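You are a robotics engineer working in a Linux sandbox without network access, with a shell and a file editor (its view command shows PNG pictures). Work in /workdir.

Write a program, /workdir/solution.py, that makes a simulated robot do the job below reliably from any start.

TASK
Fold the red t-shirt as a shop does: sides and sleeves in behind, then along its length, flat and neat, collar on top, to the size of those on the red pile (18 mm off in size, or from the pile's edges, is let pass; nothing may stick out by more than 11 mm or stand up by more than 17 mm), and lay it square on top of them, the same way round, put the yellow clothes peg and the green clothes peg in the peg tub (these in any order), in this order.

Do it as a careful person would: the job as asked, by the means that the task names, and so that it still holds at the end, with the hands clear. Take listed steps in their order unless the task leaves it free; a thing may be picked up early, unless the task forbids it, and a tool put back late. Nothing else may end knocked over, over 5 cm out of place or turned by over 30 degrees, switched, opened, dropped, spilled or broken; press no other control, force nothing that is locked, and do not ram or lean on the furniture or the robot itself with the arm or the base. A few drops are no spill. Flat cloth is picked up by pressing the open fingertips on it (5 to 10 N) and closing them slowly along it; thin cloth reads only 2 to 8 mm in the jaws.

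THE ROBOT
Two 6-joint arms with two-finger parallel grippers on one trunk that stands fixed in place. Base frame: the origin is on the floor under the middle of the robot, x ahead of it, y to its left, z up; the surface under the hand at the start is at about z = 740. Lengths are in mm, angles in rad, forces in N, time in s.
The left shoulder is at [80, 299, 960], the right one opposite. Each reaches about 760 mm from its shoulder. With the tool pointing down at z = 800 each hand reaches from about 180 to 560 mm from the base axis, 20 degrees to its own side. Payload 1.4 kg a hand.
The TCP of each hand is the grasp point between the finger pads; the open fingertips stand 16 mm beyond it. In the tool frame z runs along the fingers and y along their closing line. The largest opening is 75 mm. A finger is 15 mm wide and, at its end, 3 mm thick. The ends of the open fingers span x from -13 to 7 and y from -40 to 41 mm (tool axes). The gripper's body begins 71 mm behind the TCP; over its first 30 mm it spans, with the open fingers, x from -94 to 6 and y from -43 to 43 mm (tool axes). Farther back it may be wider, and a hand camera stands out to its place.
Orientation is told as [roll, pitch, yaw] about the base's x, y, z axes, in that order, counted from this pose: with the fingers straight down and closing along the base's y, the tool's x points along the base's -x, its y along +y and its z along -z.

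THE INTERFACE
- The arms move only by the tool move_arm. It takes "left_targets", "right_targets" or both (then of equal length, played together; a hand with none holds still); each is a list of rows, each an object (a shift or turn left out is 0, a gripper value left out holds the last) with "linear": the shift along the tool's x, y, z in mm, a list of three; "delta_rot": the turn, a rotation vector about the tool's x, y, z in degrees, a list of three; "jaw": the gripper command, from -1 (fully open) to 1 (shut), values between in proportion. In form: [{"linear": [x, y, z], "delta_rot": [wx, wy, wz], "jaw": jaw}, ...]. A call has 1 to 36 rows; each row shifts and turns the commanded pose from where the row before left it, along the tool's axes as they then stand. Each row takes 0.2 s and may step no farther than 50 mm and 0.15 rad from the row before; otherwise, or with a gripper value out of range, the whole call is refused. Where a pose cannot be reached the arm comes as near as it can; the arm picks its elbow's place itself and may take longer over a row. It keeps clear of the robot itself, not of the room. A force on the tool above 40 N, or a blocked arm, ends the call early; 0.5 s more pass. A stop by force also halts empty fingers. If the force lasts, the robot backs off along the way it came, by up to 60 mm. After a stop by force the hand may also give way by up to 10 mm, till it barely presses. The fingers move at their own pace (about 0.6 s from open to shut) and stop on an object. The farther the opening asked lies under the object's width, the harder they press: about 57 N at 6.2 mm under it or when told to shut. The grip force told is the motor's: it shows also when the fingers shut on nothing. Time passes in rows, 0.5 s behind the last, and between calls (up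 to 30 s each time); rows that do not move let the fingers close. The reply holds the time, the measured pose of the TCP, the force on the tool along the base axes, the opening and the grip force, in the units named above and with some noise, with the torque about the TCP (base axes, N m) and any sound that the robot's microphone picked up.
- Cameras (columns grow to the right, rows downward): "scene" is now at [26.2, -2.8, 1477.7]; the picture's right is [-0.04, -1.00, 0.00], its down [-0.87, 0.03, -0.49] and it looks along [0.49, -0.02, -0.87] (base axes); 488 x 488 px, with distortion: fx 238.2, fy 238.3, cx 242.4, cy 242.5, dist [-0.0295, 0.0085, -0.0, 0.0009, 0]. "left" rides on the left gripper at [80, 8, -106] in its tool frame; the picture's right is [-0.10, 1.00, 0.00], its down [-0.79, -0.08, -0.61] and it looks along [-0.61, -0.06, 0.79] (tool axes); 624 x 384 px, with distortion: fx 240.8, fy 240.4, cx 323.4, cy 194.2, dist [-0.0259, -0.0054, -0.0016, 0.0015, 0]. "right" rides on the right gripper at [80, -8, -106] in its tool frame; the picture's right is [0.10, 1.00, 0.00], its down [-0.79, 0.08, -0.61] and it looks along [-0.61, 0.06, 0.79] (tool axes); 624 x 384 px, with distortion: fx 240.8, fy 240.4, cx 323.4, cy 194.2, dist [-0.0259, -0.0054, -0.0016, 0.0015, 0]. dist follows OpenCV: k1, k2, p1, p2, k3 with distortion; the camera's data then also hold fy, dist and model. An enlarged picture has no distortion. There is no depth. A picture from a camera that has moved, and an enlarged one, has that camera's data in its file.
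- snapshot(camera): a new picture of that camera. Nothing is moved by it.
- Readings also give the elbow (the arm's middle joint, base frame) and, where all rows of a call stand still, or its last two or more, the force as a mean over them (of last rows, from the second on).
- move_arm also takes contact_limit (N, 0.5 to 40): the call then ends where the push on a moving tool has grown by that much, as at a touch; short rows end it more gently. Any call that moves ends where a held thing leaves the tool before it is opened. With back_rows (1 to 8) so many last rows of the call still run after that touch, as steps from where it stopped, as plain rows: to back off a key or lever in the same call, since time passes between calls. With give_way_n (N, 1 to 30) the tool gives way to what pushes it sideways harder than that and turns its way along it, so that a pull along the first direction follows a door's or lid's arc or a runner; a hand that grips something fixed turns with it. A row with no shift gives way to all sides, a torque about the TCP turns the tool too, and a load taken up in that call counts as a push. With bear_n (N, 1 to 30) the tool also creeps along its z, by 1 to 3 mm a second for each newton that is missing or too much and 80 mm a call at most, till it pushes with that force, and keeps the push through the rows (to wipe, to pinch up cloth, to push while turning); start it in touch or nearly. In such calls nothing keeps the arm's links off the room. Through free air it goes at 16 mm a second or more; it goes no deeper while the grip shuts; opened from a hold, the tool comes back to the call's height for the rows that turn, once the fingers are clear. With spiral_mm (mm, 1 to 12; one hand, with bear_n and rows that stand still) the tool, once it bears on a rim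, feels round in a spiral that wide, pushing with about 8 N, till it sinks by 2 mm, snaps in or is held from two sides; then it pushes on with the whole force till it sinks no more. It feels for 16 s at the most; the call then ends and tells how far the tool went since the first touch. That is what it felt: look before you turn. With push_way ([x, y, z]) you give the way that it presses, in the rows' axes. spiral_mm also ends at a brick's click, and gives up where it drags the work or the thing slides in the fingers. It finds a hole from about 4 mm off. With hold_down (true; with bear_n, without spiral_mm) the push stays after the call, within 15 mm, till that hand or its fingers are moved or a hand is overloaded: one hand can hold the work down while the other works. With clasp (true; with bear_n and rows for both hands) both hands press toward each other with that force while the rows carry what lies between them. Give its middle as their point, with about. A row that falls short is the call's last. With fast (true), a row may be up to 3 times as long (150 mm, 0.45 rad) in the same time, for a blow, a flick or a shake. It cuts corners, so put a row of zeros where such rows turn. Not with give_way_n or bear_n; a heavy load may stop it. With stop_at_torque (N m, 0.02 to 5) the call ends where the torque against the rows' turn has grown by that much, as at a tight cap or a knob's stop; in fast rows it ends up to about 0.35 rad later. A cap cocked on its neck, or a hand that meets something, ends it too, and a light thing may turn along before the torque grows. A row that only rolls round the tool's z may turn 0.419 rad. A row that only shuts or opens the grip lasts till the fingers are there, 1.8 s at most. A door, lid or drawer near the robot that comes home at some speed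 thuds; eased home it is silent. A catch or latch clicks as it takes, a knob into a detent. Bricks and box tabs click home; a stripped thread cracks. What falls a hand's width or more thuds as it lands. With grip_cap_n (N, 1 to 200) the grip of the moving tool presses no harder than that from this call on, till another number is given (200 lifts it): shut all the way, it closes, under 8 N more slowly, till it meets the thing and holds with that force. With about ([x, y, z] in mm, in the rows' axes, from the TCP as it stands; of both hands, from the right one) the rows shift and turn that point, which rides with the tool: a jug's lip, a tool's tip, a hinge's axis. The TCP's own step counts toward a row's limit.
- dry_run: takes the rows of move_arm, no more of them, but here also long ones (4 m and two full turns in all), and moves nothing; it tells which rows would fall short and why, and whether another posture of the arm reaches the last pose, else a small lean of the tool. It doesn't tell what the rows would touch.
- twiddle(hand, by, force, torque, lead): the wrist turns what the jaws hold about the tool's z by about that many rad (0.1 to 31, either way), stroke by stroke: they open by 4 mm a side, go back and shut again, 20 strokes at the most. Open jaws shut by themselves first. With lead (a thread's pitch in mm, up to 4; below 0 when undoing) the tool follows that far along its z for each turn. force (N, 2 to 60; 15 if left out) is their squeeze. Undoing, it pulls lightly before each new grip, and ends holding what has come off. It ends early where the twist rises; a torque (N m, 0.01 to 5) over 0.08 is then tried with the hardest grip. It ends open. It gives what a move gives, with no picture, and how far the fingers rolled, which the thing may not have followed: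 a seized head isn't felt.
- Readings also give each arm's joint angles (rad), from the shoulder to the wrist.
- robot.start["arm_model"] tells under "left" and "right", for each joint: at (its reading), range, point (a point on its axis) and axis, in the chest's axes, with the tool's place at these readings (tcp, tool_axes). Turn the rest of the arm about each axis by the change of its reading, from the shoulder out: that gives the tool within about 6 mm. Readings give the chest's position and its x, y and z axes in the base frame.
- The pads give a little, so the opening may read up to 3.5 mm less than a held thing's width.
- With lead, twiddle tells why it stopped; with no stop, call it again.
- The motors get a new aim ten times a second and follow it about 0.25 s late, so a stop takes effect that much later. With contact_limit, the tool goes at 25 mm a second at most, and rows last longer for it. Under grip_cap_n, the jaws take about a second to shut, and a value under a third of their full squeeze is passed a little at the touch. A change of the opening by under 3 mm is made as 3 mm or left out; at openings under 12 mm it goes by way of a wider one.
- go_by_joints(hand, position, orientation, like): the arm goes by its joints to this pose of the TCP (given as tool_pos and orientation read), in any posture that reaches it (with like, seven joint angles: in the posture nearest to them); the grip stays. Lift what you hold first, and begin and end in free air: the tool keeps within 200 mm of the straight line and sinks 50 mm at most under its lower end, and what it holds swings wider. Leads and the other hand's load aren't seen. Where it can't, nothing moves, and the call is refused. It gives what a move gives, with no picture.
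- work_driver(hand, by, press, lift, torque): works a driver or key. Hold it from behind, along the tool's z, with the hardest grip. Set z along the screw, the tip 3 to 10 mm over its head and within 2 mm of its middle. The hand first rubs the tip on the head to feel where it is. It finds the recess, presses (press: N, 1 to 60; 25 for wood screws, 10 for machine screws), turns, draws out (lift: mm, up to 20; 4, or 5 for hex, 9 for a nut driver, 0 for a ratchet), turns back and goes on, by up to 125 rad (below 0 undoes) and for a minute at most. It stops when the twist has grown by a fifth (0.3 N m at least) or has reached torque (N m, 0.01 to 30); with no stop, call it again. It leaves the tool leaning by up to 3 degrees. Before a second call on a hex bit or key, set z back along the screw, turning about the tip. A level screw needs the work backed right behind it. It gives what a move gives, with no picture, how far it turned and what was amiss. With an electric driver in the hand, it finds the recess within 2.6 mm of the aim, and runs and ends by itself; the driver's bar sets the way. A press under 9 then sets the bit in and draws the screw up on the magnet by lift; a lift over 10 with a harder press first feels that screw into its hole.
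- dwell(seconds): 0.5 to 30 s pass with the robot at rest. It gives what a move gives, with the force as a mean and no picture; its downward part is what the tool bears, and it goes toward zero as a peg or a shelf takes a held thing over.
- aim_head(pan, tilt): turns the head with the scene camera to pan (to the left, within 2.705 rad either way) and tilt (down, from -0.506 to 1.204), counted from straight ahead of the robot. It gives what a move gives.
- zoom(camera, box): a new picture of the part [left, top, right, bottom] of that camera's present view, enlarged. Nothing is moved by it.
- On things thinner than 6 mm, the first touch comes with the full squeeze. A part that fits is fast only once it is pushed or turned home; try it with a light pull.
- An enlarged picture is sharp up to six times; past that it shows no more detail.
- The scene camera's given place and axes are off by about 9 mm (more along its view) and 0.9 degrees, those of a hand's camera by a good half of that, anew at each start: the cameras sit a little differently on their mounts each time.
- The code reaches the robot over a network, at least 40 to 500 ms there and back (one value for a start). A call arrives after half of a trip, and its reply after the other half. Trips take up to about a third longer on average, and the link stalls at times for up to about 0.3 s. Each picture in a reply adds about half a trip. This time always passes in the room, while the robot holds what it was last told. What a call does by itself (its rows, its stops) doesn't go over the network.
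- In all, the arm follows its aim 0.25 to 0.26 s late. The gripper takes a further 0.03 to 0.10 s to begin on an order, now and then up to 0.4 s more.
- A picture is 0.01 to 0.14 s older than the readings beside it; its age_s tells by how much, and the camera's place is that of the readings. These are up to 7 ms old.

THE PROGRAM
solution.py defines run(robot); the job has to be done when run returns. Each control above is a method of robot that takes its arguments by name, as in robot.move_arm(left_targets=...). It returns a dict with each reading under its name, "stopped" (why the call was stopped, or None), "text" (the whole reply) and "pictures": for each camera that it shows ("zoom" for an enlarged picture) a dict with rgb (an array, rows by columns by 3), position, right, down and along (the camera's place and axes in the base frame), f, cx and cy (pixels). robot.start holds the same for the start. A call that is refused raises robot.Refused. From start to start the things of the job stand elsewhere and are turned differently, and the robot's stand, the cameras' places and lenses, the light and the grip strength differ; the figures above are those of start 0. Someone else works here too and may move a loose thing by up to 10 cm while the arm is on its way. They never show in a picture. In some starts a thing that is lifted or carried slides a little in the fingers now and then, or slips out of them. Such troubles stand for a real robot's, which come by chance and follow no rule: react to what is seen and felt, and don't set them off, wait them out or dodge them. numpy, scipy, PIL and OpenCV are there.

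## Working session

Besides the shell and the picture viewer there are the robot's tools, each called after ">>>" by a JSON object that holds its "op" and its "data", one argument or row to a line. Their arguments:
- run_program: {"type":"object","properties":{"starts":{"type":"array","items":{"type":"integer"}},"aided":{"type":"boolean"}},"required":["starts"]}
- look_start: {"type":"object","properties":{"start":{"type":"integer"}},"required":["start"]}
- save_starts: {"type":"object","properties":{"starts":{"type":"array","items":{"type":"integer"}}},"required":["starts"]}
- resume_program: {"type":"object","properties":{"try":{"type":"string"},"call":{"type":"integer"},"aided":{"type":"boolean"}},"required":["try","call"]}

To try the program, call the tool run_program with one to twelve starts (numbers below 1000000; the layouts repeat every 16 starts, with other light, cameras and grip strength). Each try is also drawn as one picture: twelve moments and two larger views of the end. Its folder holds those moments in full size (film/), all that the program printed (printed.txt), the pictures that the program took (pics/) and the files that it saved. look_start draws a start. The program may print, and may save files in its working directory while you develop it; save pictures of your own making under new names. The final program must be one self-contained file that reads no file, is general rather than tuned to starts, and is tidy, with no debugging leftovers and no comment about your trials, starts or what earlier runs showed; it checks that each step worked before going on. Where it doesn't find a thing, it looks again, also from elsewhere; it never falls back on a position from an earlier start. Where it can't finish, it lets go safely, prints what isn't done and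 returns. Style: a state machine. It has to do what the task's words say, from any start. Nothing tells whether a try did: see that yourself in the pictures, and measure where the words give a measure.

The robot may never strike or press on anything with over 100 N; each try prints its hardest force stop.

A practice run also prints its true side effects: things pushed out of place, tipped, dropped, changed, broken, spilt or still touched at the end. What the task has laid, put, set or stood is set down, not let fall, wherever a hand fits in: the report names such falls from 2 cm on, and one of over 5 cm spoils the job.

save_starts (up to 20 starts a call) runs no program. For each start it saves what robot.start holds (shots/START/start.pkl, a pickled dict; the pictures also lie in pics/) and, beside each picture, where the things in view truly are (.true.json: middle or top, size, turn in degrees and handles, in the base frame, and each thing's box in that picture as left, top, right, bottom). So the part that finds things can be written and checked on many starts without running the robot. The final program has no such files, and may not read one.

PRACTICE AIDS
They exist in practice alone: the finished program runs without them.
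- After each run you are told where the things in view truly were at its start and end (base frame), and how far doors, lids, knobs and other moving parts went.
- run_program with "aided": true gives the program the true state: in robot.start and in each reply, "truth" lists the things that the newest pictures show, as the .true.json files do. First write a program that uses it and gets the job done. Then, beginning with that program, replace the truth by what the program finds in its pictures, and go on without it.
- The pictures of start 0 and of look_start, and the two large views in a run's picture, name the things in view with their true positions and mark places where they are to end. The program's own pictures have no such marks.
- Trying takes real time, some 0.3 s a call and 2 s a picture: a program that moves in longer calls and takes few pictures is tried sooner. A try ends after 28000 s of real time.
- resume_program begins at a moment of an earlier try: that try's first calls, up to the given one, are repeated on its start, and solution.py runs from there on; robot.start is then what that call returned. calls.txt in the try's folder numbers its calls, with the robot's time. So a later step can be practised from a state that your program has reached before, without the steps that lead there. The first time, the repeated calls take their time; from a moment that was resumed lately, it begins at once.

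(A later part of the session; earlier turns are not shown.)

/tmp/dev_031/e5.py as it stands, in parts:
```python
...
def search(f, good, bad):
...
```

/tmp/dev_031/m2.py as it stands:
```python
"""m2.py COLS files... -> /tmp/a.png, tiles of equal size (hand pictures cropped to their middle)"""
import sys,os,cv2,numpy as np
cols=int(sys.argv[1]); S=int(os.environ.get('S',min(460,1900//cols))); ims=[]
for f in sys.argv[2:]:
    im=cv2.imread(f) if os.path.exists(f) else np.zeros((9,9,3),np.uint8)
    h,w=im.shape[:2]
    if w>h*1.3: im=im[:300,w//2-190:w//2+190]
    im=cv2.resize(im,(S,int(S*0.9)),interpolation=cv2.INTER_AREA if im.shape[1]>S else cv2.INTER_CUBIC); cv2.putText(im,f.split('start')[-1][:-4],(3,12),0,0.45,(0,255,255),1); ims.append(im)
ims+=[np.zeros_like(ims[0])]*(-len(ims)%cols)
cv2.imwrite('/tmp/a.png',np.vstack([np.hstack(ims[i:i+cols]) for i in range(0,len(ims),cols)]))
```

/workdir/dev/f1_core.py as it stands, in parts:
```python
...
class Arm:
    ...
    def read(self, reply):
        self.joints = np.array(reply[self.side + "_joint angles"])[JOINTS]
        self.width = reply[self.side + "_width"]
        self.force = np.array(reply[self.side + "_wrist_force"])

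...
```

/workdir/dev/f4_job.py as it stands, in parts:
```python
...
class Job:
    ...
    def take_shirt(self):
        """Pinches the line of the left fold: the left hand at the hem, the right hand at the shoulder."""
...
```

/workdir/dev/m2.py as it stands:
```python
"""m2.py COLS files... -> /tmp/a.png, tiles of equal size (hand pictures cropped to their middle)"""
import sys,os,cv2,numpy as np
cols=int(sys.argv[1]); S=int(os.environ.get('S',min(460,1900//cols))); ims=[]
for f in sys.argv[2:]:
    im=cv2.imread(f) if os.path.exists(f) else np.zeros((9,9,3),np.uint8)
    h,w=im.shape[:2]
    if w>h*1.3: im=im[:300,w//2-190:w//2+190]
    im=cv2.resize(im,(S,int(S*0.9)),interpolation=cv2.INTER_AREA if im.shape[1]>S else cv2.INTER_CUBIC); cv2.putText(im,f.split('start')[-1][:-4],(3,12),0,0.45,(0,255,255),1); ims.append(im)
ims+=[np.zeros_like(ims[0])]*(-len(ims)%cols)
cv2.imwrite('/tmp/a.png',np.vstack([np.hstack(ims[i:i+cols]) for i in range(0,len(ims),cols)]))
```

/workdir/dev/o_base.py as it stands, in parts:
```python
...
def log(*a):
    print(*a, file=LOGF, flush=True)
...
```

>>> {"op": "run_program", "data": {
  "starts": [5,21,37,53,69,85,133,149,197,213,229,261],
  "aided": true
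}}

```text
start 5: the program ran to its end; ended at 180 s after 148 calls; force stops 0; side effects: none; picture: runs/046_start5/film.png
truly, at the start (base frame, mm): red t-shirt middle [524.0, -289.0, 742.0], its own corners (two of the hem, then the upper outer ends) [[270.0, -99.0, 742.0], [259.0, -464.0, 743.0], [642.0, -567.0, 743.0], [659.0, -19.0, 742.0]], the middle of its top edge [748.0, -296.0, 742.0], 100% lying open; yellow clothes peg middle [337.0, 168.0, 748.0], turned -113.0 degrees; tub top [535.0, 90.0, 744.0], turned -90.0 degrees; green clothes peg middle [391.0, 12.0, 748.0], turned 108.0 degrees; peg tub middle [535.0, 90.0, 760.0], turned -90.0 degrees
truly, at the end (base frame, mm): red t-shirt middle [517.0, -119.0, 746.0], its own corners (two of the hem, then the upper outer ends) [[263.0, -46.0, 742.0], [261.0, -160.0, 742.0], [647.0, -98.0, 746.0], [630.0, -169.0, 745.0]], the middle of its top edge [733.0, -119.0, 742.0], 57% lying open; yellow clothes peg middle [337.0, 168.0, 748.0], turned -113.0 degrees; tub top [535.0, 90.0, 744.0], turned -90.0 degrees; green clothes peg middle [391.0, 49.0, 748.0], turned 180.0 degrees; folded red t-shirt middle [457.0, -684.0, 771.0], turned -110.0 degrees; folded red t-shirt middle [452.0, -689.0, 750.0], turned -113.0 degrees; peg tub middle [535.0, 90.0, 760.0], turned -90.0 degrees
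variant 0
t 179.9 undone ['yellow', 'green', 'shirt']

start 21: the program ran to its end; ended at 239 s after 155 calls; force stops 0; side effects: none; picture: runs/046_start21/film.png
truly, at the start (base frame, mm): red t-shirt middle [524.0, -289.0, 742.0], its own corners (two of the hem, then the upper outer ends) [[270.0, -99.0, 742.0], [259.0, -464.0, 743.0], [642.0, -567.0, 743.0], [659.0, -19.0, 742.0]], the middle of its top edge [748.0, -296.0, 742.0], 100% lying open; yellow clothes peg middle [337.0, 168.0, 748.0], turned -113.0 degrees; tub top [535.0, 90.0, 744.0], turned -90.0 degrees; green clothes peg middle [391.0, 12.0, 748.0], turned 108.0 degrees; peg tub middle [535.0, 90.0, 760.0], turned -90.0 degrees
truly, at the end (base frame, mm): red t-shirt middle [508.0, -117.0, 746.0], its own corners (two of the hem, then the upper outer ends) [[256.0, 12.0, 742.0], [250.0, -166.0, 742.0], [627.0, -83.0, 741.0], [625.0, -158.0, 745.0]], the middle of its top edge [726.0, -127.0, 742.0], 58% lying open; yellow clothes peg middle [337.0, 168.0, 748.0], turned -113.0 degrees; tub top [535.0, 90.0, 744.0], turned -90.0 degrees; green clothes peg middle [392.0, 49.0, 748.0], turned 178.0 degrees; folded red t-shirt middle [457.0, -684.0, 771.0], turned -110.0 degrees; folded red t-shirt middle [452.0, -689.0, 750.0], turned -113.0 degrees; peg tub middle [535.0, 90.0, 760.0], turned -90.0 degrees
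variant 1
t 239.1 undone ['green', 'shirt', 'yellow']

start 37: the program ran to its end; ended at 198 s after 156 calls; force stops 0; side effects: none; picture: runs/046_start37/film.png
truly, at the start (base frame, mm): red t-shirt middle [524.0, -289.0, 742.0], its own corners (two of the hem, then the upper outer ends) [[270.0, -99.0, 742.0], [259.0, -464.0, 743.0], [642.0, -567.0, 743.0], [659.0, -19.0, 742.0]], the middle of its top edge [748.0, -296.0, 742.0], 100% lying open; yellow clothes peg middle [337.0, 168.0, 748.0], turned -113.0 degrees; tub top [535.0, 90.0, 744.0], turned -90.0 degrees; green clothes peg middle [391.0, 12.0, 748.0], turned 108.0 degrees; peg tub middle [535.0, 90.0, 760.0], turned -90.0 degrees
truly, at the end (base frame, mm): red t-shirt middle [519.0, -118.0, 747.0], its own corners (two of the hem, then the upper outer ends) [[266.0, -25.0, 742.0], [258.0, -186.0, 742.0], [637.0, -67.0, 742.0], [629.0, -170.0, 745.0]], the middle of its top edge [736.0, -132.0, 742.0], 56% lying open; yellow clothes peg middle [337.0, 168.0, 748.0], turned -113.0 degrees; tub top [535.0, 90.0, 744.0], turned -90.0 degrees; green clothes peg middle [390.0, 51.0, 748.0], turned -180.0 degrees; folded red t-shirt middle [457.0, -684.0, 771.0], turned -110.0 degrees; folded red t-shirt middle [452.0, -689.0, 750.0], turned -113.0 degrees; peg tub middle [535.0, 90.0, 760.0], turned -90.0 degrees
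variant 2
t 197.6 undone ['shirt', 'green', 'yellow']

start 53: the program ran to its end; ended at 206 s after 155 calls; force stops 0; side effects: none; picture: runs/046_start53/film.png
truly, at the start (base frame, mm): red t-shirt middle [524.0, -289.0, 742.0], its own corners (two of the hem, then the upper outer ends) [[270.0, -99.0, 742.0], [259.0, -464.0, 743.0], [642.0, -567.0, 743.0], [659.0, -19.0, 742.0]], the middle of its top edge [748.0, -296.0, 742.0], 100% lying open; yellow clothes peg middle [337.0, 168.0, 748.0], turned -113.0 degrees; tub top [535.0, 90.0, 744.0], turned -90.0 degrees; green clothes peg middle [391.0, 12.0, 748.0], turned 108.0 degrees; peg tub middle [535.0, 90.0, 760.0], turned -90.0 degrees
truly, at the end (base frame, mm): red t-shirt middle [507.0, -120.0, 747.0], its own corners (two of the hem, then the upper outer ends) [[248.0, -35.0, 742.0], [253.0, -181.0, 742.0], [633.0, -84.0, 741.0], [622.0, -172.0, 745.0]], the middle of its top edge [724.0, -131.0, 742.0], 55% lying open; yellow clothes peg middle [337.0, 168.0, 748.0], turned -113.0 degrees; tub top [535.0, 90.0, 744.0], turned -90.0 degrees; green clothes peg middle [384.0, 50.0, 748.0], turned 178.0 degrees; folded red t-shirt middle [457.0, -684.0, 771.0], turned -110.0 degrees; folded red t-shirt middle [452.0, -689.0, 750.0], turned -113.0 degrees; peg tub middle [535.0, 90.0, 760.0], turned -90.0 degrees
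variant 3
t 205.9 undone ['shirt', 'yellow', 'green']

start 69: the program ran to its end; ended at 186 s after 155 calls; force stops 0; side effects: none; picture: runs/046_start69/film.png
truly, at the start (base frame, mm): red t-shirt middle [524.0, -289.0, 742.0], its own corners (two of the hem, then the upper outer ends) [[270.0, -99.0, 742.0], [259.0, -464.0, 743.0], [642.0, -567.0, 743.0], [659.0, -19.0, 742.0]], the middle of its top edge [748.0, -296.0, 742.0], 100% lying open; yellow clothes peg middle [337.0, 168.0, 748.0], turned -113.0 degrees; tub top [535.0, 90.0, 744.0], turned -90.0 degrees; green clothes peg middle [391.0, 12.0, 748.0], turned 108.0 degrees; peg tub middle [535.0, 90.0, 760.0], turned -90.0 degrees
truly, at the end (base frame, mm): red t-shirt middle [510.0, -116.0, 747.0], its own corners (two of the hem, then the upper outer ends) [[257.0, -32.0, 742.0], [246.0, -163.0, 742.0], [627.0, -66.0, 741.0], [622.0, -174.0, 745.0]], the middle of its top edge [727.0, -130.0, 742.0], 55% lying open; yellow clothes peg middle [337.0, 168.0, 748.0], turned -113.0 degrees; tub top [535.0, 90.0, 744.0], turned -90.0 degrees; green clothes peg middle [389.0, 51.0, 748.0], turned 178.0 degrees; folded red t-shirt middle [457.0, -684.0, 771.0], turned -110.0 degrees; folded red t-shirt middle [452.0, -689.0, 750.0], turned -113.0 degrees; peg tub middle [535.0, 90.0, 760.0], turned -90.0 degrees
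variant 0
t 185.5 undone ['green', 'yellow', 'shirt']

start 85: the program ran to its end; ended at 210 s after 148 calls; force stops 0; side effects: none; picture: runs/046_start85/film.png
truly, at the start (base frame, mm): red t-shirt middle [524.0, -289.0, 742.0], its own corners (two of the hem, then the upper outer ends) [[270.0, -99.0, 742.0], [259.0, -464.0, 743.0], [642.0, -567.0, 743.0], [659.0, -19.0, 742.0]], the middle of its top edge [748.0, -296.0, 742.0], 100% lying open; yellow clothes peg middle [337.0, 168.0, 748.0], turned -113.0 degrees; tub top [535.0, 90.0, 744.0], turned -90.0 degrees; green clothes peg middle [391.0, 12.0, 748.0], turned 108.0 degrees; peg tub middle [535.0, 90.0, 760.0], turned -90.0 degrees
truly, at the end (base frame, mm): red t-shirt middle [505.0, -120.0, 747.0], its own corners (two of the hem, then the upper outer ends) [[257.0, -44.0, 742.0], [245.0, -156.0, 742.0], [620.0, -68.0, 741.0], [620.0, -183.0, 746.0]], the middle of its top edge [720.0, -132.0, 742.0], 54% lying open; yellow clothes peg middle [337.0, 168.0, 748.0], turned -113.0 degrees; tub top [535.0, 90.0, 744.0], turned -90.0 degrees; green clothes peg middle [391.0, 49.0, 748.0], turned 178.0 degrees; folded red t-shirt middle [457.0, -684.0, 771.0], turned -110.0 degrees; folded red t-shirt middle [452.0, -689.0, 750.0], turned -113.0 degrees; peg tub middle [535.0, 90.0, 760.0], turned -90.0 degrees
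variant 1
t 209.7 undone ['shirt', 'yellow', 'green']

start 133: the program ran to its end; ended at 189 s after 149 calls; force stops 0; side effects: none; picture: runs/046_start133/film.png
truly, at the start (base frame, mm): red t-shirt middle [524.0, -289.0, 742.0], its own corners (two of the hem, then the upper outer ends) [[270.0, -99.0, 742.0], [259.0, -464.0, 743.0], [642.0, -567.0, 743.0], [659.0, -19.0, 742.0]], the middle of its top edge [748.0, -296.0, 742.0], 100% lying open; yellow clothes peg middle [337.0, 168.0, 748.0], turned -113.0 degrees; tub top [535.0, 90.0, 744.0], turned -90.0 degrees; green clothes peg middle [391.0, 12.0, 748.0], turned 108.0 degrees; peg tub middle [535.0, 90.0, 760.0], turned -90.0 degrees
truly, at the end (base frame, mm): red t-shirt middle [509.0, -116.0, 747.0], its own corners (two of the hem, then the upper outer ends) [[304.0, 55.0, 742.0], [253.0, -138.0, 742.0], [626.0, -62.0, 741.0], [623.0, -169.0, 745.0]], the middle of its top edge [725.0, -127.0, 742.0], 54% lying open; yellow clothes peg middle [337.0, 168.0, 748.0], turned -113.0 degrees; tub top [535.0, 90.0, 744.0], turned -90.0 degrees; green clothes peg middle [390.0, 51.0, 748.0], turned 178.0 degrees; folded red t-shirt middle [457.0, -684.0, 771.0], turned -110.0 degrees; folded red t-shirt middle [452.0, -689.0, 750.0], turned -113.0 degrees; peg tub middle [535.0, 90.0, 760.0], turned -90.0 degrees
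variant 2
t 188.9 undone ['yellow', 'shirt', 'green']

start 149: the program ran to its end; ended at 189 s after 148 calls; force stops 0; side effects: none; picture: runs/046_start149/film.png
truly, at the start (base frame, mm): red t-shirt middle [524.0, -289.0, 742.0], its own corners (two of the hem, then the upper outer ends) [[270.0, -99.0, 742.0], [259.0, -464.0, 743.0], [642.0, -567.0, 743.0], [659.0, -19.0, 742.0]], the middle of its top edge [748.0, -296.0, 742.0], 100% lying open; yellow clothes peg middle [337.0, 168.0, 748.0], turned -113.0 degrees; tub top [535.0, 90.0, 744.0], turned -90.0 degrees; green clothes peg middle [391.0, 12.0, 748.0], turned 108.0 degrees; peg tub middle [535.0, 90.0, 760.0], turned -90.0 degrees
truly, at the end (base frame, mm): red t-shirt middle [509.0, -115.0, 746.0], its own corners (two of the hem, then the upper outer ends) [[259.0, -50.0, 742.0], [244.0, -171.0, 741.0], [622.0, -68.0, 741.0], [633.0, -169.0, 745.0]], the middle of its top edge [727.0, -122.0, 742.0], 56% lying open; yellow clothes peg middle [337.0, 168.0, 748.0], turned -113.0 degrees; tub top [535.0, 90.0, 744.0], turned -90.0 degrees; green clothes peg middle [392.0, 49.0, 748.0], turned 179.0 degrees; folded red t-shirt middle [457.0, -684.0, 771.0], turned -110.0 degrees; folded red t-shirt middle [452.0, -689.0, 750.0], turned -113.0 degrees; peg tub middle [535.0, 90.0, 760.0], turned -90.0 degrees
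variant 3
t 188.5 undone ['yellow', 'shirt', 'green']

start 197: the program ran to its end; ended at 194 s after 148 calls; force stops 0; side effects: none; picture: runs/046_start197/film.png
truly, at the start (base frame, mm): red t-shirt middle [524.0, -289.0, 742.0], its own corners (two of the hem, then the upper outer ends) [[270.0, -99.0, 742.0], [259.0, -464.0, 743.0], [642.0, -567.0, 743.0], [659.0, -19.0, 742.0]], the middle of its top edge [748.0, -296.0, 742.0], 100% lying open; yellow clothes peg middle [337.0, 168.0, 748.0], turned -113.0 degrees; tub top [535.0, 90.0, 744.0], turned -90.0 degrees; green clothes peg middle [391.0, 12.0, 748.0], turned 108.0 degrees; peg tub middle [535.0, 90.0, 760.0], turned -90.0 degrees
truly, at the end (base frame, mm): red t-shirt middle [503.0, -118.0, 747.0], its own corners (two of the hem, then the upper outer ends) [[260.0, -20.0, 742.0], [242.0, -157.0, 741.0], [617.0, -74.0, 741.0], [620.0, -182.0, 745.0]], the middle of its top edge [719.0, -131.0, 742.0], 54% lying open; yellow clothes peg middle [337.0, 168.0, 748.0], turned -113.0 degrees; tub top [535.0, 90.0, 744.0], turned -90.0 degrees; green clothes peg middle [389.0, 51.0, 748.0], turned 177.0 degrees; folded red t-shirt middle [457.0, -684.0, 771.0], turned -110.0 degrees; folded red t-shirt middle [452.0, -689.0, 750.0], turned -113.0 degrees; peg tub middle [535.0, 90.0, 760.0], turned -90.0 degrees
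variant 0
t 193.9 undone ['green', 'shirt', 'yellow']

start 213: the program ran to its end; ended at 168 s after 148 calls; force stops 0; side effects: none; picture: runs/046_start213/film.png
truly, at the start (base frame, mm): red t-shirt middle [524.0, -289.0, 742.0], its own corners (two of the hem, then the upper outer ends) [[270.0, -99.0, 742.0], [259.0, -464.0, 743.0], [642.0, -567.0, 743.0], [659.0, -19.0, 742.0]], the middle of its top edge [748.0, -296.0, 742.0], 100% lying open; yellow clothes peg middle [337.0, 168.0, 748.0], turned -113.0 degrees; tub top [535.0, 90.0, 744.0], turned -90.0 degrees; green clothes peg middle [391.0, 12.0, 748.0], turned 108.0 degrees; peg tub middle [535.0, 90.0, 760.0], turned -90.0 degrees
truly, at the end (base frame, mm): red t-shirt middle [508.0, -115.0, 747.0], its own corners (two of the hem, then the upper outer ends) [[255.0, -35.0, 742.0], [249.0, -158.0, 742.0], [630.0, -69.0, 743.0], [631.0, -160.0, 745.0]], the middle of its top edge [723.0, -136.0, 742.0], 56% lying open; yellow clothes peg middle [337.0, 168.0, 748.0], turned -113.0 degrees; tub top [535.0, 90.0, 744.0], turned -90.0 degrees; green clothes peg middle [383.0, 50.0, 748.0], turned 179.0 degrees; folded red t-shirt middle [457.0, -684.0, 771.0], turned -110.0 degrees; folded red t-shirt middle [452.0, -689.0, 750.0], turned -113.0 degrees; peg tub middle [535.0, 90.0, 760.0], turned -90.0 degrees
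variant 1
t 168.1 undone ['yellow', 'green', 'shirt']

start 229: the program ran to its end; ended at 176 s after 157 calls; force stops 0; side effects: none; picture: runs/046_start229/film.png
truly, at the start (base frame, mm): red t-shirt middle [524.0, -289.0, 742.0], its own corners (two of the hem, then the upper outer ends) [[270.0, -99.0, 742.0], [259.0, -464.0, 743.0], [642.0, -567.0, 743.0], [659.0, -19.0, 742.0]], the middle of its top edge [748.0, -296.0, 742.0], 100% lying open; yellow clothes peg middle [337.0, 168.0, 748.0], turned -113.0 degrees; tub top [535.0, 90.0, 744.0], turned -90.0 degrees; green clothes peg middle [391.0, 12.0, 748.0], turned 108.0 degrees; peg tub middle [535.0, 90.0, 760.0], turned -90.0 degrees
truly, at the end (base frame, mm): red t-shirt middle [509.0, -122.0, 746.0], its own corners (two of the hem, then the upper outer ends) [[253.0, -21.0, 742.0], [249.0, -183.0, 742.0], [629.0, -80.0, 741.0], [618.0, -177.0, 745.0]], the middle of its top edge [727.0, -130.0, 742.0], 57% lying open; yellow clothes peg middle [337.0, 168.0, 748.0], turned -113.0 degrees; tub top [535.0, 90.0, 744.0], turned -90.0 degrees; green clothes peg middle [391.0, 48.0, 748.0], turned 180.0 degrees; folded red t-shirt middle [457.0, -684.0, 771.0], turned -110.0 degrees; folded red t-shirt middle [452.0, -689.0, 750.0], turned -113.0 degrees; peg tub middle [535.0, 90.0, 760.0], turned -90.0 degrees
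variant 2
t 176.3 undone ['shirt', 'yellow', 'green']

start 261: the program ran to its end; ended at 174 s after 148 calls; force stops 0; side effects: none; picture: runs/046_start261/film.png
truly, at the start (base frame, mm): red t-shirt middle [524.0, -289.0, 742.0], its own corners (two of the hem, then the upper outer ends) [[270.0, -99.0, 742.0], [259.0, -464.0, 743.0], [642.0, -567.0, 743.0], [659.0, -19.0, 742.0]], the middle of its top edge [748.0, -296.0, 742.0], 100% lying open; yellow clothes peg middle [337.0, 168.0, 748.0], turned -113.0 degrees; tub top [535.0, 90.0, 744.0], turned -90.0 degrees; green clothes peg middle [391.0, 12.0, 748.0], turned 108.0 degrees; peg tub middle [535.0, 90.0, 760.0], turned -90.0 degrees
truly, at the end (base frame, mm): red t-shirt middle [505.0, -118.0, 747.0], its own corners (two of the hem, then the upper outer ends) [[274.0, 17.0, 741.0], [242.0, -175.0, 741.0], [624.0, -85.0, 741.0], [625.0, -174.0, 745.0]], the middle of its top edge [722.0, -128.0, 742.0], 57% lying open; yellow clothes peg middle [337.0, 168.0, 748.0], turned -113.0 degrees; tub top [535.0, 90.0, 744.0], turned -90.0 degrees; green clothes peg middle [393.0, 51.0, 748.0], turned 177.0 degrees; folded red t-shirt middle [457.0, -684.0, 771.0], turned -110.0 degrees; folded red t-shirt middle [452.0, -689.0, 750.0], turned -113.0 degrees; peg tub middle [535.0, 90.0, 760.0], turned -90.0 degrees
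variant 3
t 173.7 undone ['shirt', 'green', 'yellow']
```

```bash
cd /workdir/dev; R=../runs/046_start; for s in 5 69 197 21 85 213 37 133 229 53 149 261; do echo $s $(grep -E "VARIANT|barred|strip widths|_strip scene" $R$s/log.txt | cut -c1-190 | tr '\n' ' '); grep -E "pinch left|closed left" $R$s/log.txt | tr '\n' ' '; echo; done; python3 m2.py 4 $(for s in 5 21 37 53 69 85 133 149 197 213 229 261; do ls $R$s/v*_strip.jpg; done)
```

```text
5 VARIANT 0 (-0.05, 0, 28) seen v08_strip scene [ 281.5 -106.7] -4.7 top_z 768.0 neck [469, 19, 742] own [[-5, 57, 742], [1, -57, 742], [382, 33, 746], [370, -39, 745]] strip widths [225. 211.9] length 488.24948929130676 489.0 edges [ 109.9 -109.6]
pinch left [ 297.8 -181.4  744.2] [-25.1  14.3] closed left [-2.5  7.9  0.8] 2.7 [-1.9  4.5  8.6] 
69 VARIANT 0 (-0.05, 0, 28) seen v08_strip scene [ 279.5 -103.7] -4.4 top_z 769.0 neck [465, 6, 742] own [[-11, 67, 742], [-12, -64, 742], [360, 62, 741], [364, -46, 745]] strip widths [222.4 200.4] length 482.02917066987715 483.1825464141114 edges [ 105.5 -106.1]
pinch left [ 297.3 -181.7  744.2] [-24.6  14.3] closed left [-4.5  4.   0.4] 2.2 [0.3 1.  8.5] pinch left [ 301.3 -181.8  744.2] [-24.6  14.3] closed left [ 0.8 10.5  0.6] 3.2 [-1.9  3.9 10.4] 
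197 VARIANT 0 (-0.05, 0, 28) seen v08_strip scene [270.7 -98.5] -5.8 top_z 768.0 neck [466, 14, 742] own [[-2, 76, 742], [-5, -63, 741], [359, 60, 741], [373, -48, 745]] strip widths [219.2 196.1] length 484.72319442924857 487.3360171640065 edges [ 100.3 -104.7]
pinch left [ 301.8 -181.1  744.2] [-24.4  14.3] closed left [-2.3 -2.2  0.8] 4.3 [-1.1  1.9  9.2] 
21 VARIANT 1 (-0.4, 0.6, 28) seen v08_strip scene [ 275.7 -104.1] -5.7 top_z 771.0 neck [467, 15, 742] own [[-14, 110, 742], [-4, -68, 742], [364, 50, 741], [369, -25, 745]] strip widths [233.3 211.7] length 485.3225673360479 485.3225673360479 edges [ 109.8 -111.8]
pinch left [ 295.8 -183.5  744.2] [-25.   14.3] closed left [-4.2  4.4  1.1] 2.4 [-2.   2.2  9.3] pinch left [ 307.8 -183.9  744.6] [-19.3  17.2] closed left [-3.6 -1.4  1.6] 5.2 [ 0.5 -2.  10.2] 
85 VARIANT 1 (-0.4, 0.6, 28) seen v08_strip scene [ 270.3 -102.8] -5.5 top_z 764.0 neck [466, 11, 742] own [[-3, 55, 742], [-4, -58, 742], [361, 66, 741], [372, -49, 746]] strip widths [218.7 192.5] length 484.9745438074769 487.0141688108738 edges [ 100.1 -103.3]
pinch left [ 296.3 -181.8  744.2] [-24.7  14.3] closed left [0.3 3.6 0.1] 2.8 [ 1.3 -2.8  9.9] 
213 VARIANT 1 (-0.4, 0.6, 28) seen v08_strip scene [ 269.8 -102.8] -4.5 top_z 764.0 neck [469, -5, 742] own [[-4, 65, 742], [-2, -58, 742], [372, 56, 743], [379, -35, 745]] strip widths [224.4 205.9] length 488.1562261094073 489.0 edges [ 107.4 -106.9]
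pinch left [ 298.5 -181.3  744.2] [-25.3  14.3] closed left [-2.8 -0.4  1.4] 3.1 [-0.2  1.5  8. ] 
37 VARIANT 2 (-0.4, 0, 45) barred withdraw (1, 1) seen v08_strip scene [ 287.9 -111. ] -3.6 top_z 773.0 neck [463, 3, 742] own [[-13, 81, 742], [-11, -80, 742], [360, 62, 742], [359, -41, 745]] strip widths [236.7 203.4] length 480.07002612735585 480.1814191597865 edges [ 109.5 -108.5]
pinch left [ 294.8 -182.   744.2] [-24.8  14.3] closed left [-3.8  4.8  0.3] 2.3 [ 1.5 -1.6 10.1] pinch left [ 298.8 -182.2  744.2] [-24.8  14.3] closed left [ 0.1 16.  -0.3] 3.8 [-3.   6.9  8.5] 
133 VARIANT 2 (-0.4, 0, 45) barred withdraw (1, 1) seen v08_strip scene [ 274.2 -100.6] -5.1 top_z 765.0 neck [467, 12, 742] own [[31, 155, 742], [-3, -41, 742], [362, 68, 741], [369, -39, 745]] strip widths [212.7 193. ] length 484.8593535176015 486.7437095414448 edges [ 98.7 -101.8]
pinch left [ 299.6 -181.7  744.2] [-24.6  14.3] closed left [-2.7  3.   1.3] 3.2 [-0.3 -0.1  8.6] 
229 VARIANT 2 (-0.4, 0, 45) barred withdraw (1, 1) barred withdraw (0.5, 1) seen v08_strip scene [ 279.1 -110.3] -4.9 top_z 769.0 neck [463, 13, 742] own [[-18, 83, 742], [-9, -78, 742], [361, 55, 741], [358, -43, 745]] strip widths [237.7 201.2] length 480.94362358463167 480.94362358463167 edges [ 107.7 -109.5]
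pinch left [ 295.  -182.6  744.2] [-24.9  14.3] closed left [-1.3  6.1  0.9] 2.4 [-1.8  4.5  8. ] pinch left [ 299.  -182.8  744.2] [-24.9  14.3] closed left [ 2.  11.7  0.9] 3.5 [ 1.4 -1.6  9.6] 
53 VARIANT 3 (-0.05, 0, 42) seen v08_strip scene [ 278.1 -109.3] -5.2 top_z 770.0 neck [461, 9, 742] own [[-21, 68, 742], [-5, -77, 742], [367, 49, 741], [363, -39, 745]] strip widths [220.9 207.7] length 479.8522848531703 480.01626570221873 edges [ 106.9 -108.2]
pinch left [ 294.2 -182.7  744.2] [-25.4  14.3] closed left [-4.1  6.9  0.8] 2.6 [ 0.1 -0.6  9.1] pinch left [ 298.2 -182.9  744.2] [-25.4  14.3] closed left [-0.1 14.1  0.5] 3.5 [-1.7  4.4 10.3] 
149 VARIANT 3 (-0.05, 0, 42) seen v08_strip scene [ 275.3 -106.9] -3.9 top_z 764.0 neck [469, 9, 742] own [[-3, 54, 742], [-11, -68, 741], [361, 57, 741], [378, -43, 745]] strip widths [224.8 202.2] length 483.73717316406595 485.0647950124104 edges [ 105.9 -107.2]
pinch left [ 300.5 -181.3  744.2] [-25.2  14.3] closed left [-2.4 -1.3  0.6] 2.8 [ 1.1 -2.8 10.2] 
261 VARIANT 3 (-0.05, 0, 42) seen v08_strip scene [ 269.2 -105.6] -4.6 top_z 767.0 neck [467, 11, 742] own [[9, 121, 741], [-8, -73, 741], [366, 46, 741], [374, -43, 745]] strip widths [232.2 208.1] length 484.75041389332154 485.6016030655209 edges [ 109. -110.2]
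pinch left [ 298.1 -180.9  744.2] [-24.9  14.3] closed left [-1.2 -2.6  0.9] 3.0 [ 0.3  0.4 10.3] 
```

View /tmp/a.png

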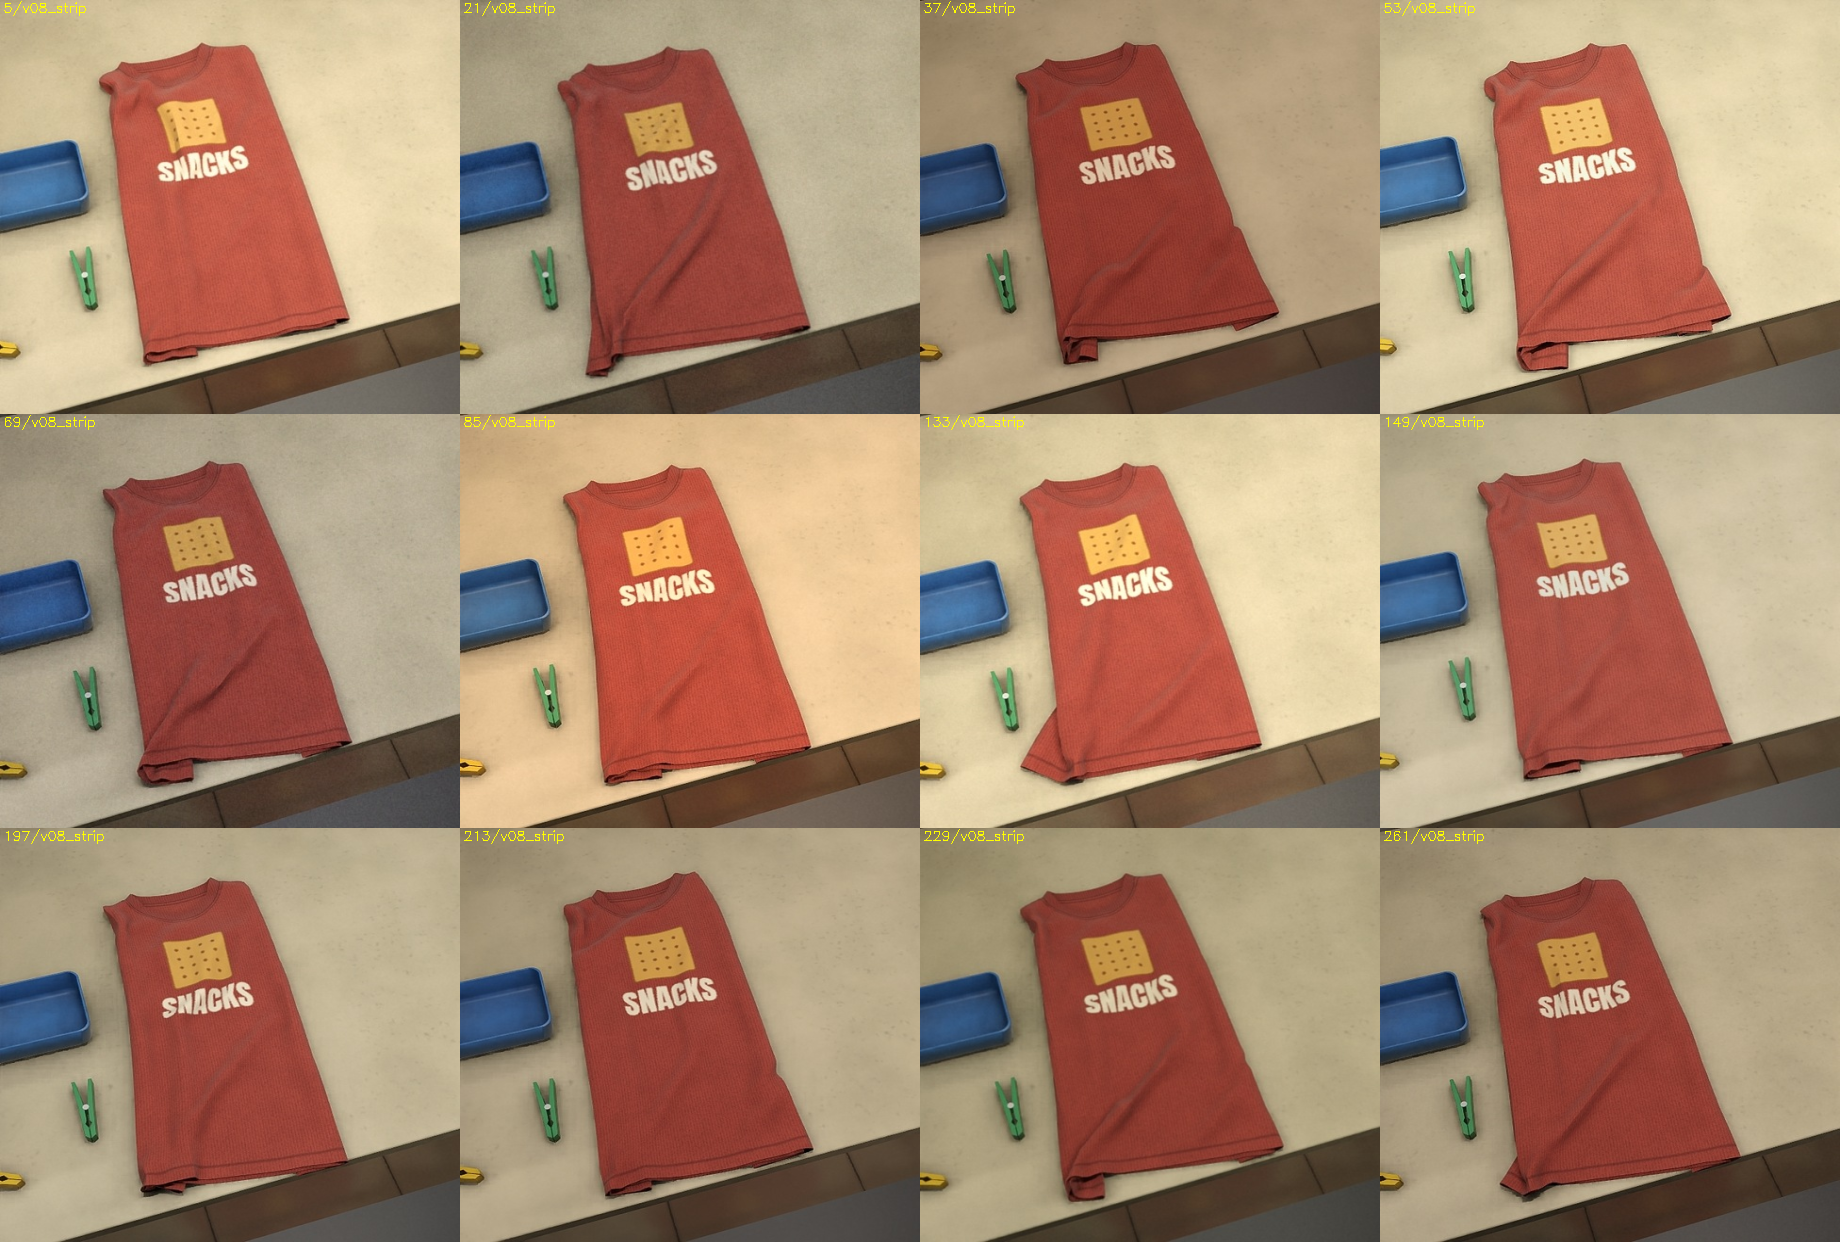

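```bash
cd /workdir; python3 - <<'E'
import glob,re
rows=[]
for d in sorted(glob.glob('runs/0[34]*')):
    r=int(d[5:8])
    if r<38: continue
    try: L=open(d+'/log.txt').read()
    except: continue
    m=re.search(r'===== take_shirt(.*?)(===== (fetch_pile|end|put_pegs))',L,re.S)
    if not m: continue
    t=m.group(1); s=int(d.split('start')[-1])
    P=re.findall(r'pinch left \[(.*?)\] \[(.*?)\]',t); C=re.findall(r'closed left \[(.*?)\] (\S+)',t)
    sh=re.search(r'shirt \[(.*?)\] (\S+)',L); W=re.search(r'strip widths \[(.*?)\]',t); O=re.search(r'own \[\[(.*?), \d+\], \[(.*?), \d+\]',t)
    if not(P and sh and W): continue
    x0=float(sh.group(1).split()[0]); import math; a=float(sh.group(2))
    rows.append((s%16,r,s,' | '.join(f"u{float(p[0].split()[0])-x0+104*math.sin(math.radians(a)):.0f} t{float(p[1].split()[0])-a:.0f} p{float(p[1].split()[1]):.0f} dy{float(c[0].split()[1]):.0f} w{c[1]}" for p,c in zip(P,C)),W.group(1),O and O.groups()))
for r in sorted(rows): print(*r)
E
```

```text
0 40 144 u17 t0 p-20 dy-1 w5.0 207.5 194.  ('-3, 43', '3, -27')
0 41 144 u17 t-0 p-20 dy0 w5.0 207.5 196.7 ('3, -120', '11, -33')
0 43 176 u17 t0 p-20 dy-2 w5.0 212.8 207.4 ('-3, 59', '1, -35')
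1 40 145 u29 t-11 p-29 dy2 w4.2 212.5 211.9 ('-8, 52', '3, -34')
1 41 145 u29 t-11 p-29 dy2 w4.2 213.8 212.4 ('-3, -113', '4, -64')
1 43 177 u29 t-6 p-29 dy1 w5.6 209.  206.5 ('-3, 55', '1, -35')
2 39 130 u13 t11 p-6 dy0 w2.6 188.1 196.1 ('11, 27', '56, 27')
2 40 146 u13 t11 p-6 dy1 w3.0 207.2 200.9 ('-1, 49', '0, -36')
2 41 146 u17 t11 p-3 dy1 w3.0 199.5 201.8 ('5, -112', '4, -30')
2 43 178 u13 t11 p-6 dy-0 w4.8 211.5 200.1 ('0, 40', '0, -36')
3 39 131 u13 t0 p-9 dy1 w3.1 192.9 188.6 ('-6, 51', '2, -16')
3 40 147 u13 t-0 p-9 dy0 w4.5 198.  196.3 ('0, 29', '3, -25')
3 41 147 u13 t0 p-9 dy1 w4.5 201.2 205.8 ('5, -116', '8, -55')
3 44 195 u17 t0 p-9 dy-2 w3.1 213.6 210.9 ('-1, 62', '2, -36')
4 39 132 u13 t34 p-9 dy1 w2.7 | u17 t34 p-6 dy-2 w5.3 187.6 197.5 ('6, 68', '-1, -34')
4 40 148 u13 t29 p-9 dy1 w2.8 207.6 215.  ('0, 41', '2, -36')
4 41 148 u13 t29 p-9 dy2 w2.8 197.4 199.3 ('3, -116', '6, -42')
4 43 180 u13 t29 p-9 dy0 w5.1 196.6 190.6 ('0, 38', '0, -22')
4 44 196 u13 t29 p-9 dy1 w2.1 | u13 t34 p-9 dy-4 w5.9 192.6 219.6 ('14, 96', '4, -29')
5 39 133 u17 t-23 p14 dy4 w2.8 205.6 175.9 ('-7, 62', '6, -55')
5 40 149 u17 t-23 p14 dy-4 w3.9 229.8 215.2 ('-4, 62', '8, -57')
5 41 149 u17 t-23 p14 dy-2 w2.8 222.  197.7 ('2, -120', '4, -66, -15], [377, 50')
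5 43 181 u17 t-23 p14 dy0 w2.9 220.8 203.3 ('-7, 74', '3, -55')
5 45 197 u17 t-23 p14 dy-1 w4.3 228.2 197.4 ('4, 108', '-6, -61')
5 45 213 u17 t-23 p14 dy1 w3.1 221.9 196.  ('29, 134', '-7, -53')
5 45 229 u13 t-23 p14 dy7 w2.4 | u17 t-23 p14 dy13 w3.5 232.6 202.4 ('4, 114', '-7, -77')
5 45 261 u17 t-23 p14 dy-2 w3.0 227. 209. ('26, 138', '-6, -59')
5 46 5 u13 t-23 p14 dy8 w2.7 225.  211.9 ('-5, 57', '1, -57')
5 46 21 u13 t-23 p14 dy4 w2.4 | u25 t-17 p17 dy-1 w5.2 233.3 211.7 ('-14, 110', '-4, -68')
5 46 37 u13 t-23 p14 dy5 w2.3 | u17 t-23 p14 dy16 w3.8 236.7 203.4 ('-13, 81', '-11, -80')
5 46 53 u13 t-23 p14 dy7 w2.6 | u17 t-23 p14 dy14 w3.5 220.9 207.7 ('-21, 68', '-5, -77')
5 46 69 u13 t-23 p14 dy4 w2.2 | u17 t-23 p14 dy10 w3.2 222.4 200.4 ('-11, 67', '-12, -64')
5 46 85 u13 t-23 p14 dy4 w2.8 218.7 192.5 ('-3, 55', '-4, -58')
5 46 133 u17 t-23 p14 dy3 w3.2 212.7 193.  ('31, 155', '-3, -41')
5 46 149 u17 t-23 p14 dy-1 w2.8 224.8 202.2 ('-3, 54', '-11, -68')
5 46 197 u17 t-23 p14 dy-2 w4.3 219.2 196.1 ('-2, 76', '-5, -63')
5 46 213 u17 t-23 p14 dy-0 w3.1 224.4 205.9 ('-4, 65', '-2, -58')
5 46 229 u13 t-23 p14 dy6 w2.4 | u17 t-23 p14 dy12 w3.5 237.7 201.2 ('-18, 83', '-9, -78')
5 46 261 u17 t-23 p14 dy-3 w3.0 232.2 208.1 ('9, 121', '-8, -73')
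6 39 134 u33 t11 p-29 dy-0 w3.0 197.6 205.8 ('3, 41', '9, -20')
6 40 150 u33 t12 p-29 dy3 w2.2 | u33 t17 p-29 dy2 w3.5 214.1 208.3 ('8, 46', '4, -48')
6 41 150 u33 t11 p-29 dy2 w3.8 210.2 204.9 ('6, -117', '5, -52')
6 43 182 u33 t12 p-29 dy2 w3.2 214.4 214.6 ('1, 56', '6, -36')
6 44 198 u33 t11 p-29 dy0 w5.0 204. 207. ('3, 41', '9, -32')
6 44 214 u33 t11 p-29 dy0 w3.2 211.2 208.7 ('2, 47', '2, -39')
7 39 135 u17 t-6 p-29 dy1 w3.0 201.7 194.5 ('-6, 48', '3, -21')
7 40 151 u21 t0 p-29 dy1 w5.1 208.9 218.1 ('-6, 46', '9, -31')
7 41 151 u21 t0 p-29 dy1 w4.1 200.1 202.8 ('3, -119', '5, -35')
8 40 152 u17 t0 p-12 dy-0 w5.1 208.  213.3 ('-5, 58', '2, -33')
8 41 152 u17 t0 p-12 dy-0 w5.1 210. 195. ('3, -123', '1, -30')
8 43 184 u13 t-0 p-14 dy2 w3.3 201.3 192.4 ('-1, 44', '-1, -32')
9 39 137 u25 t0 p-29 dy-0 w3.1 202.  193.5 ('-2, 45', '2, -22')
9 40 153 u25 t-6 p-29 dy0 w3.0 209.3 204.  ('-5, 63', '3, -25')
9 41 153 u25 t-0 p-29 dy0 w4.6 202.7 189.3 ('1, -121', '5, -39')
9 44 185 u29 t0 p-29 dy1 w5.9 | u29 t6 p-29 dy0 w3.5 227.5 213.3 ('-4, 57', '1, -55')
10 39 138 u29 t11 p-29 dy-0 w2.7 191.5 182.9 ('-1, 41', '6, -11')
10 40 154 u29 t11 p-29 dy1 w3.0 203.3 220.8 ('-1, 42', '15, -21')
10 41 154 u29 t12 p-29 dy-1 w4.8 197.7 194.9 ('3, -119', '5, -55')
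11 39 139 u13 t-0 p-12 dy0 w3.1 198.3 185.2 ('-6, 52', '0, -21')
11 43 187 u13 t0 p-12 dy1 w4.8 207.4 204.3 ('-5, 46', '2, -34')
12 39 140 u13 t-0 p-0 dy0 w3.0 198.7 183.8 ('0, 44', '0, -22')
12 43 172 u13 t-0 p-0 dy1 w4.5 211.  198.9 ('0, 56', '-1, -36')
12 44 188 u13 t-0 p-0 dy0 w5.0 203.1 191.5 ('2, 55', '-2, -25')
12 44 204 u13 t-0 p-0 dy1 w4.8 205.4 195.5 ('0, 60', '-1, -29')
13 39 141 u17 t0 p-12 dy3 w3.0 198.2 182.7 ('-2, 59', '-2, -21')
13 43 173 u17 t-0 p-12 dy2 w3.2 213.9 201.8 ('-2, 54', '-1, -38')
14 39 142 u25 t0 p-29 dy2 w3.4 199.9 183.4 ('-5, 43', '7, -9')
14 40 158 u17 t0 p-29 dy-0 w6.3 | u21 t-6 p-26 dy-0 w3.6 222.3 185.9 ('-4, 57', '-4, -51')
14 41 158 u17 t0 p-29 dy0 w2.6 | u21 t-6 p-26 dy-1 w4.0 220.1 193.2 ('9, -120', '11, -54')
14 43 174 u21 t0 p-26 dy2 w2.9 206.5 201.1 ('-1, 66', '-2, -35')
15 43 175 u13 t0 p-6 dy0 w5.7 203.4 200.  ('-4, 42', '0, -36')
```

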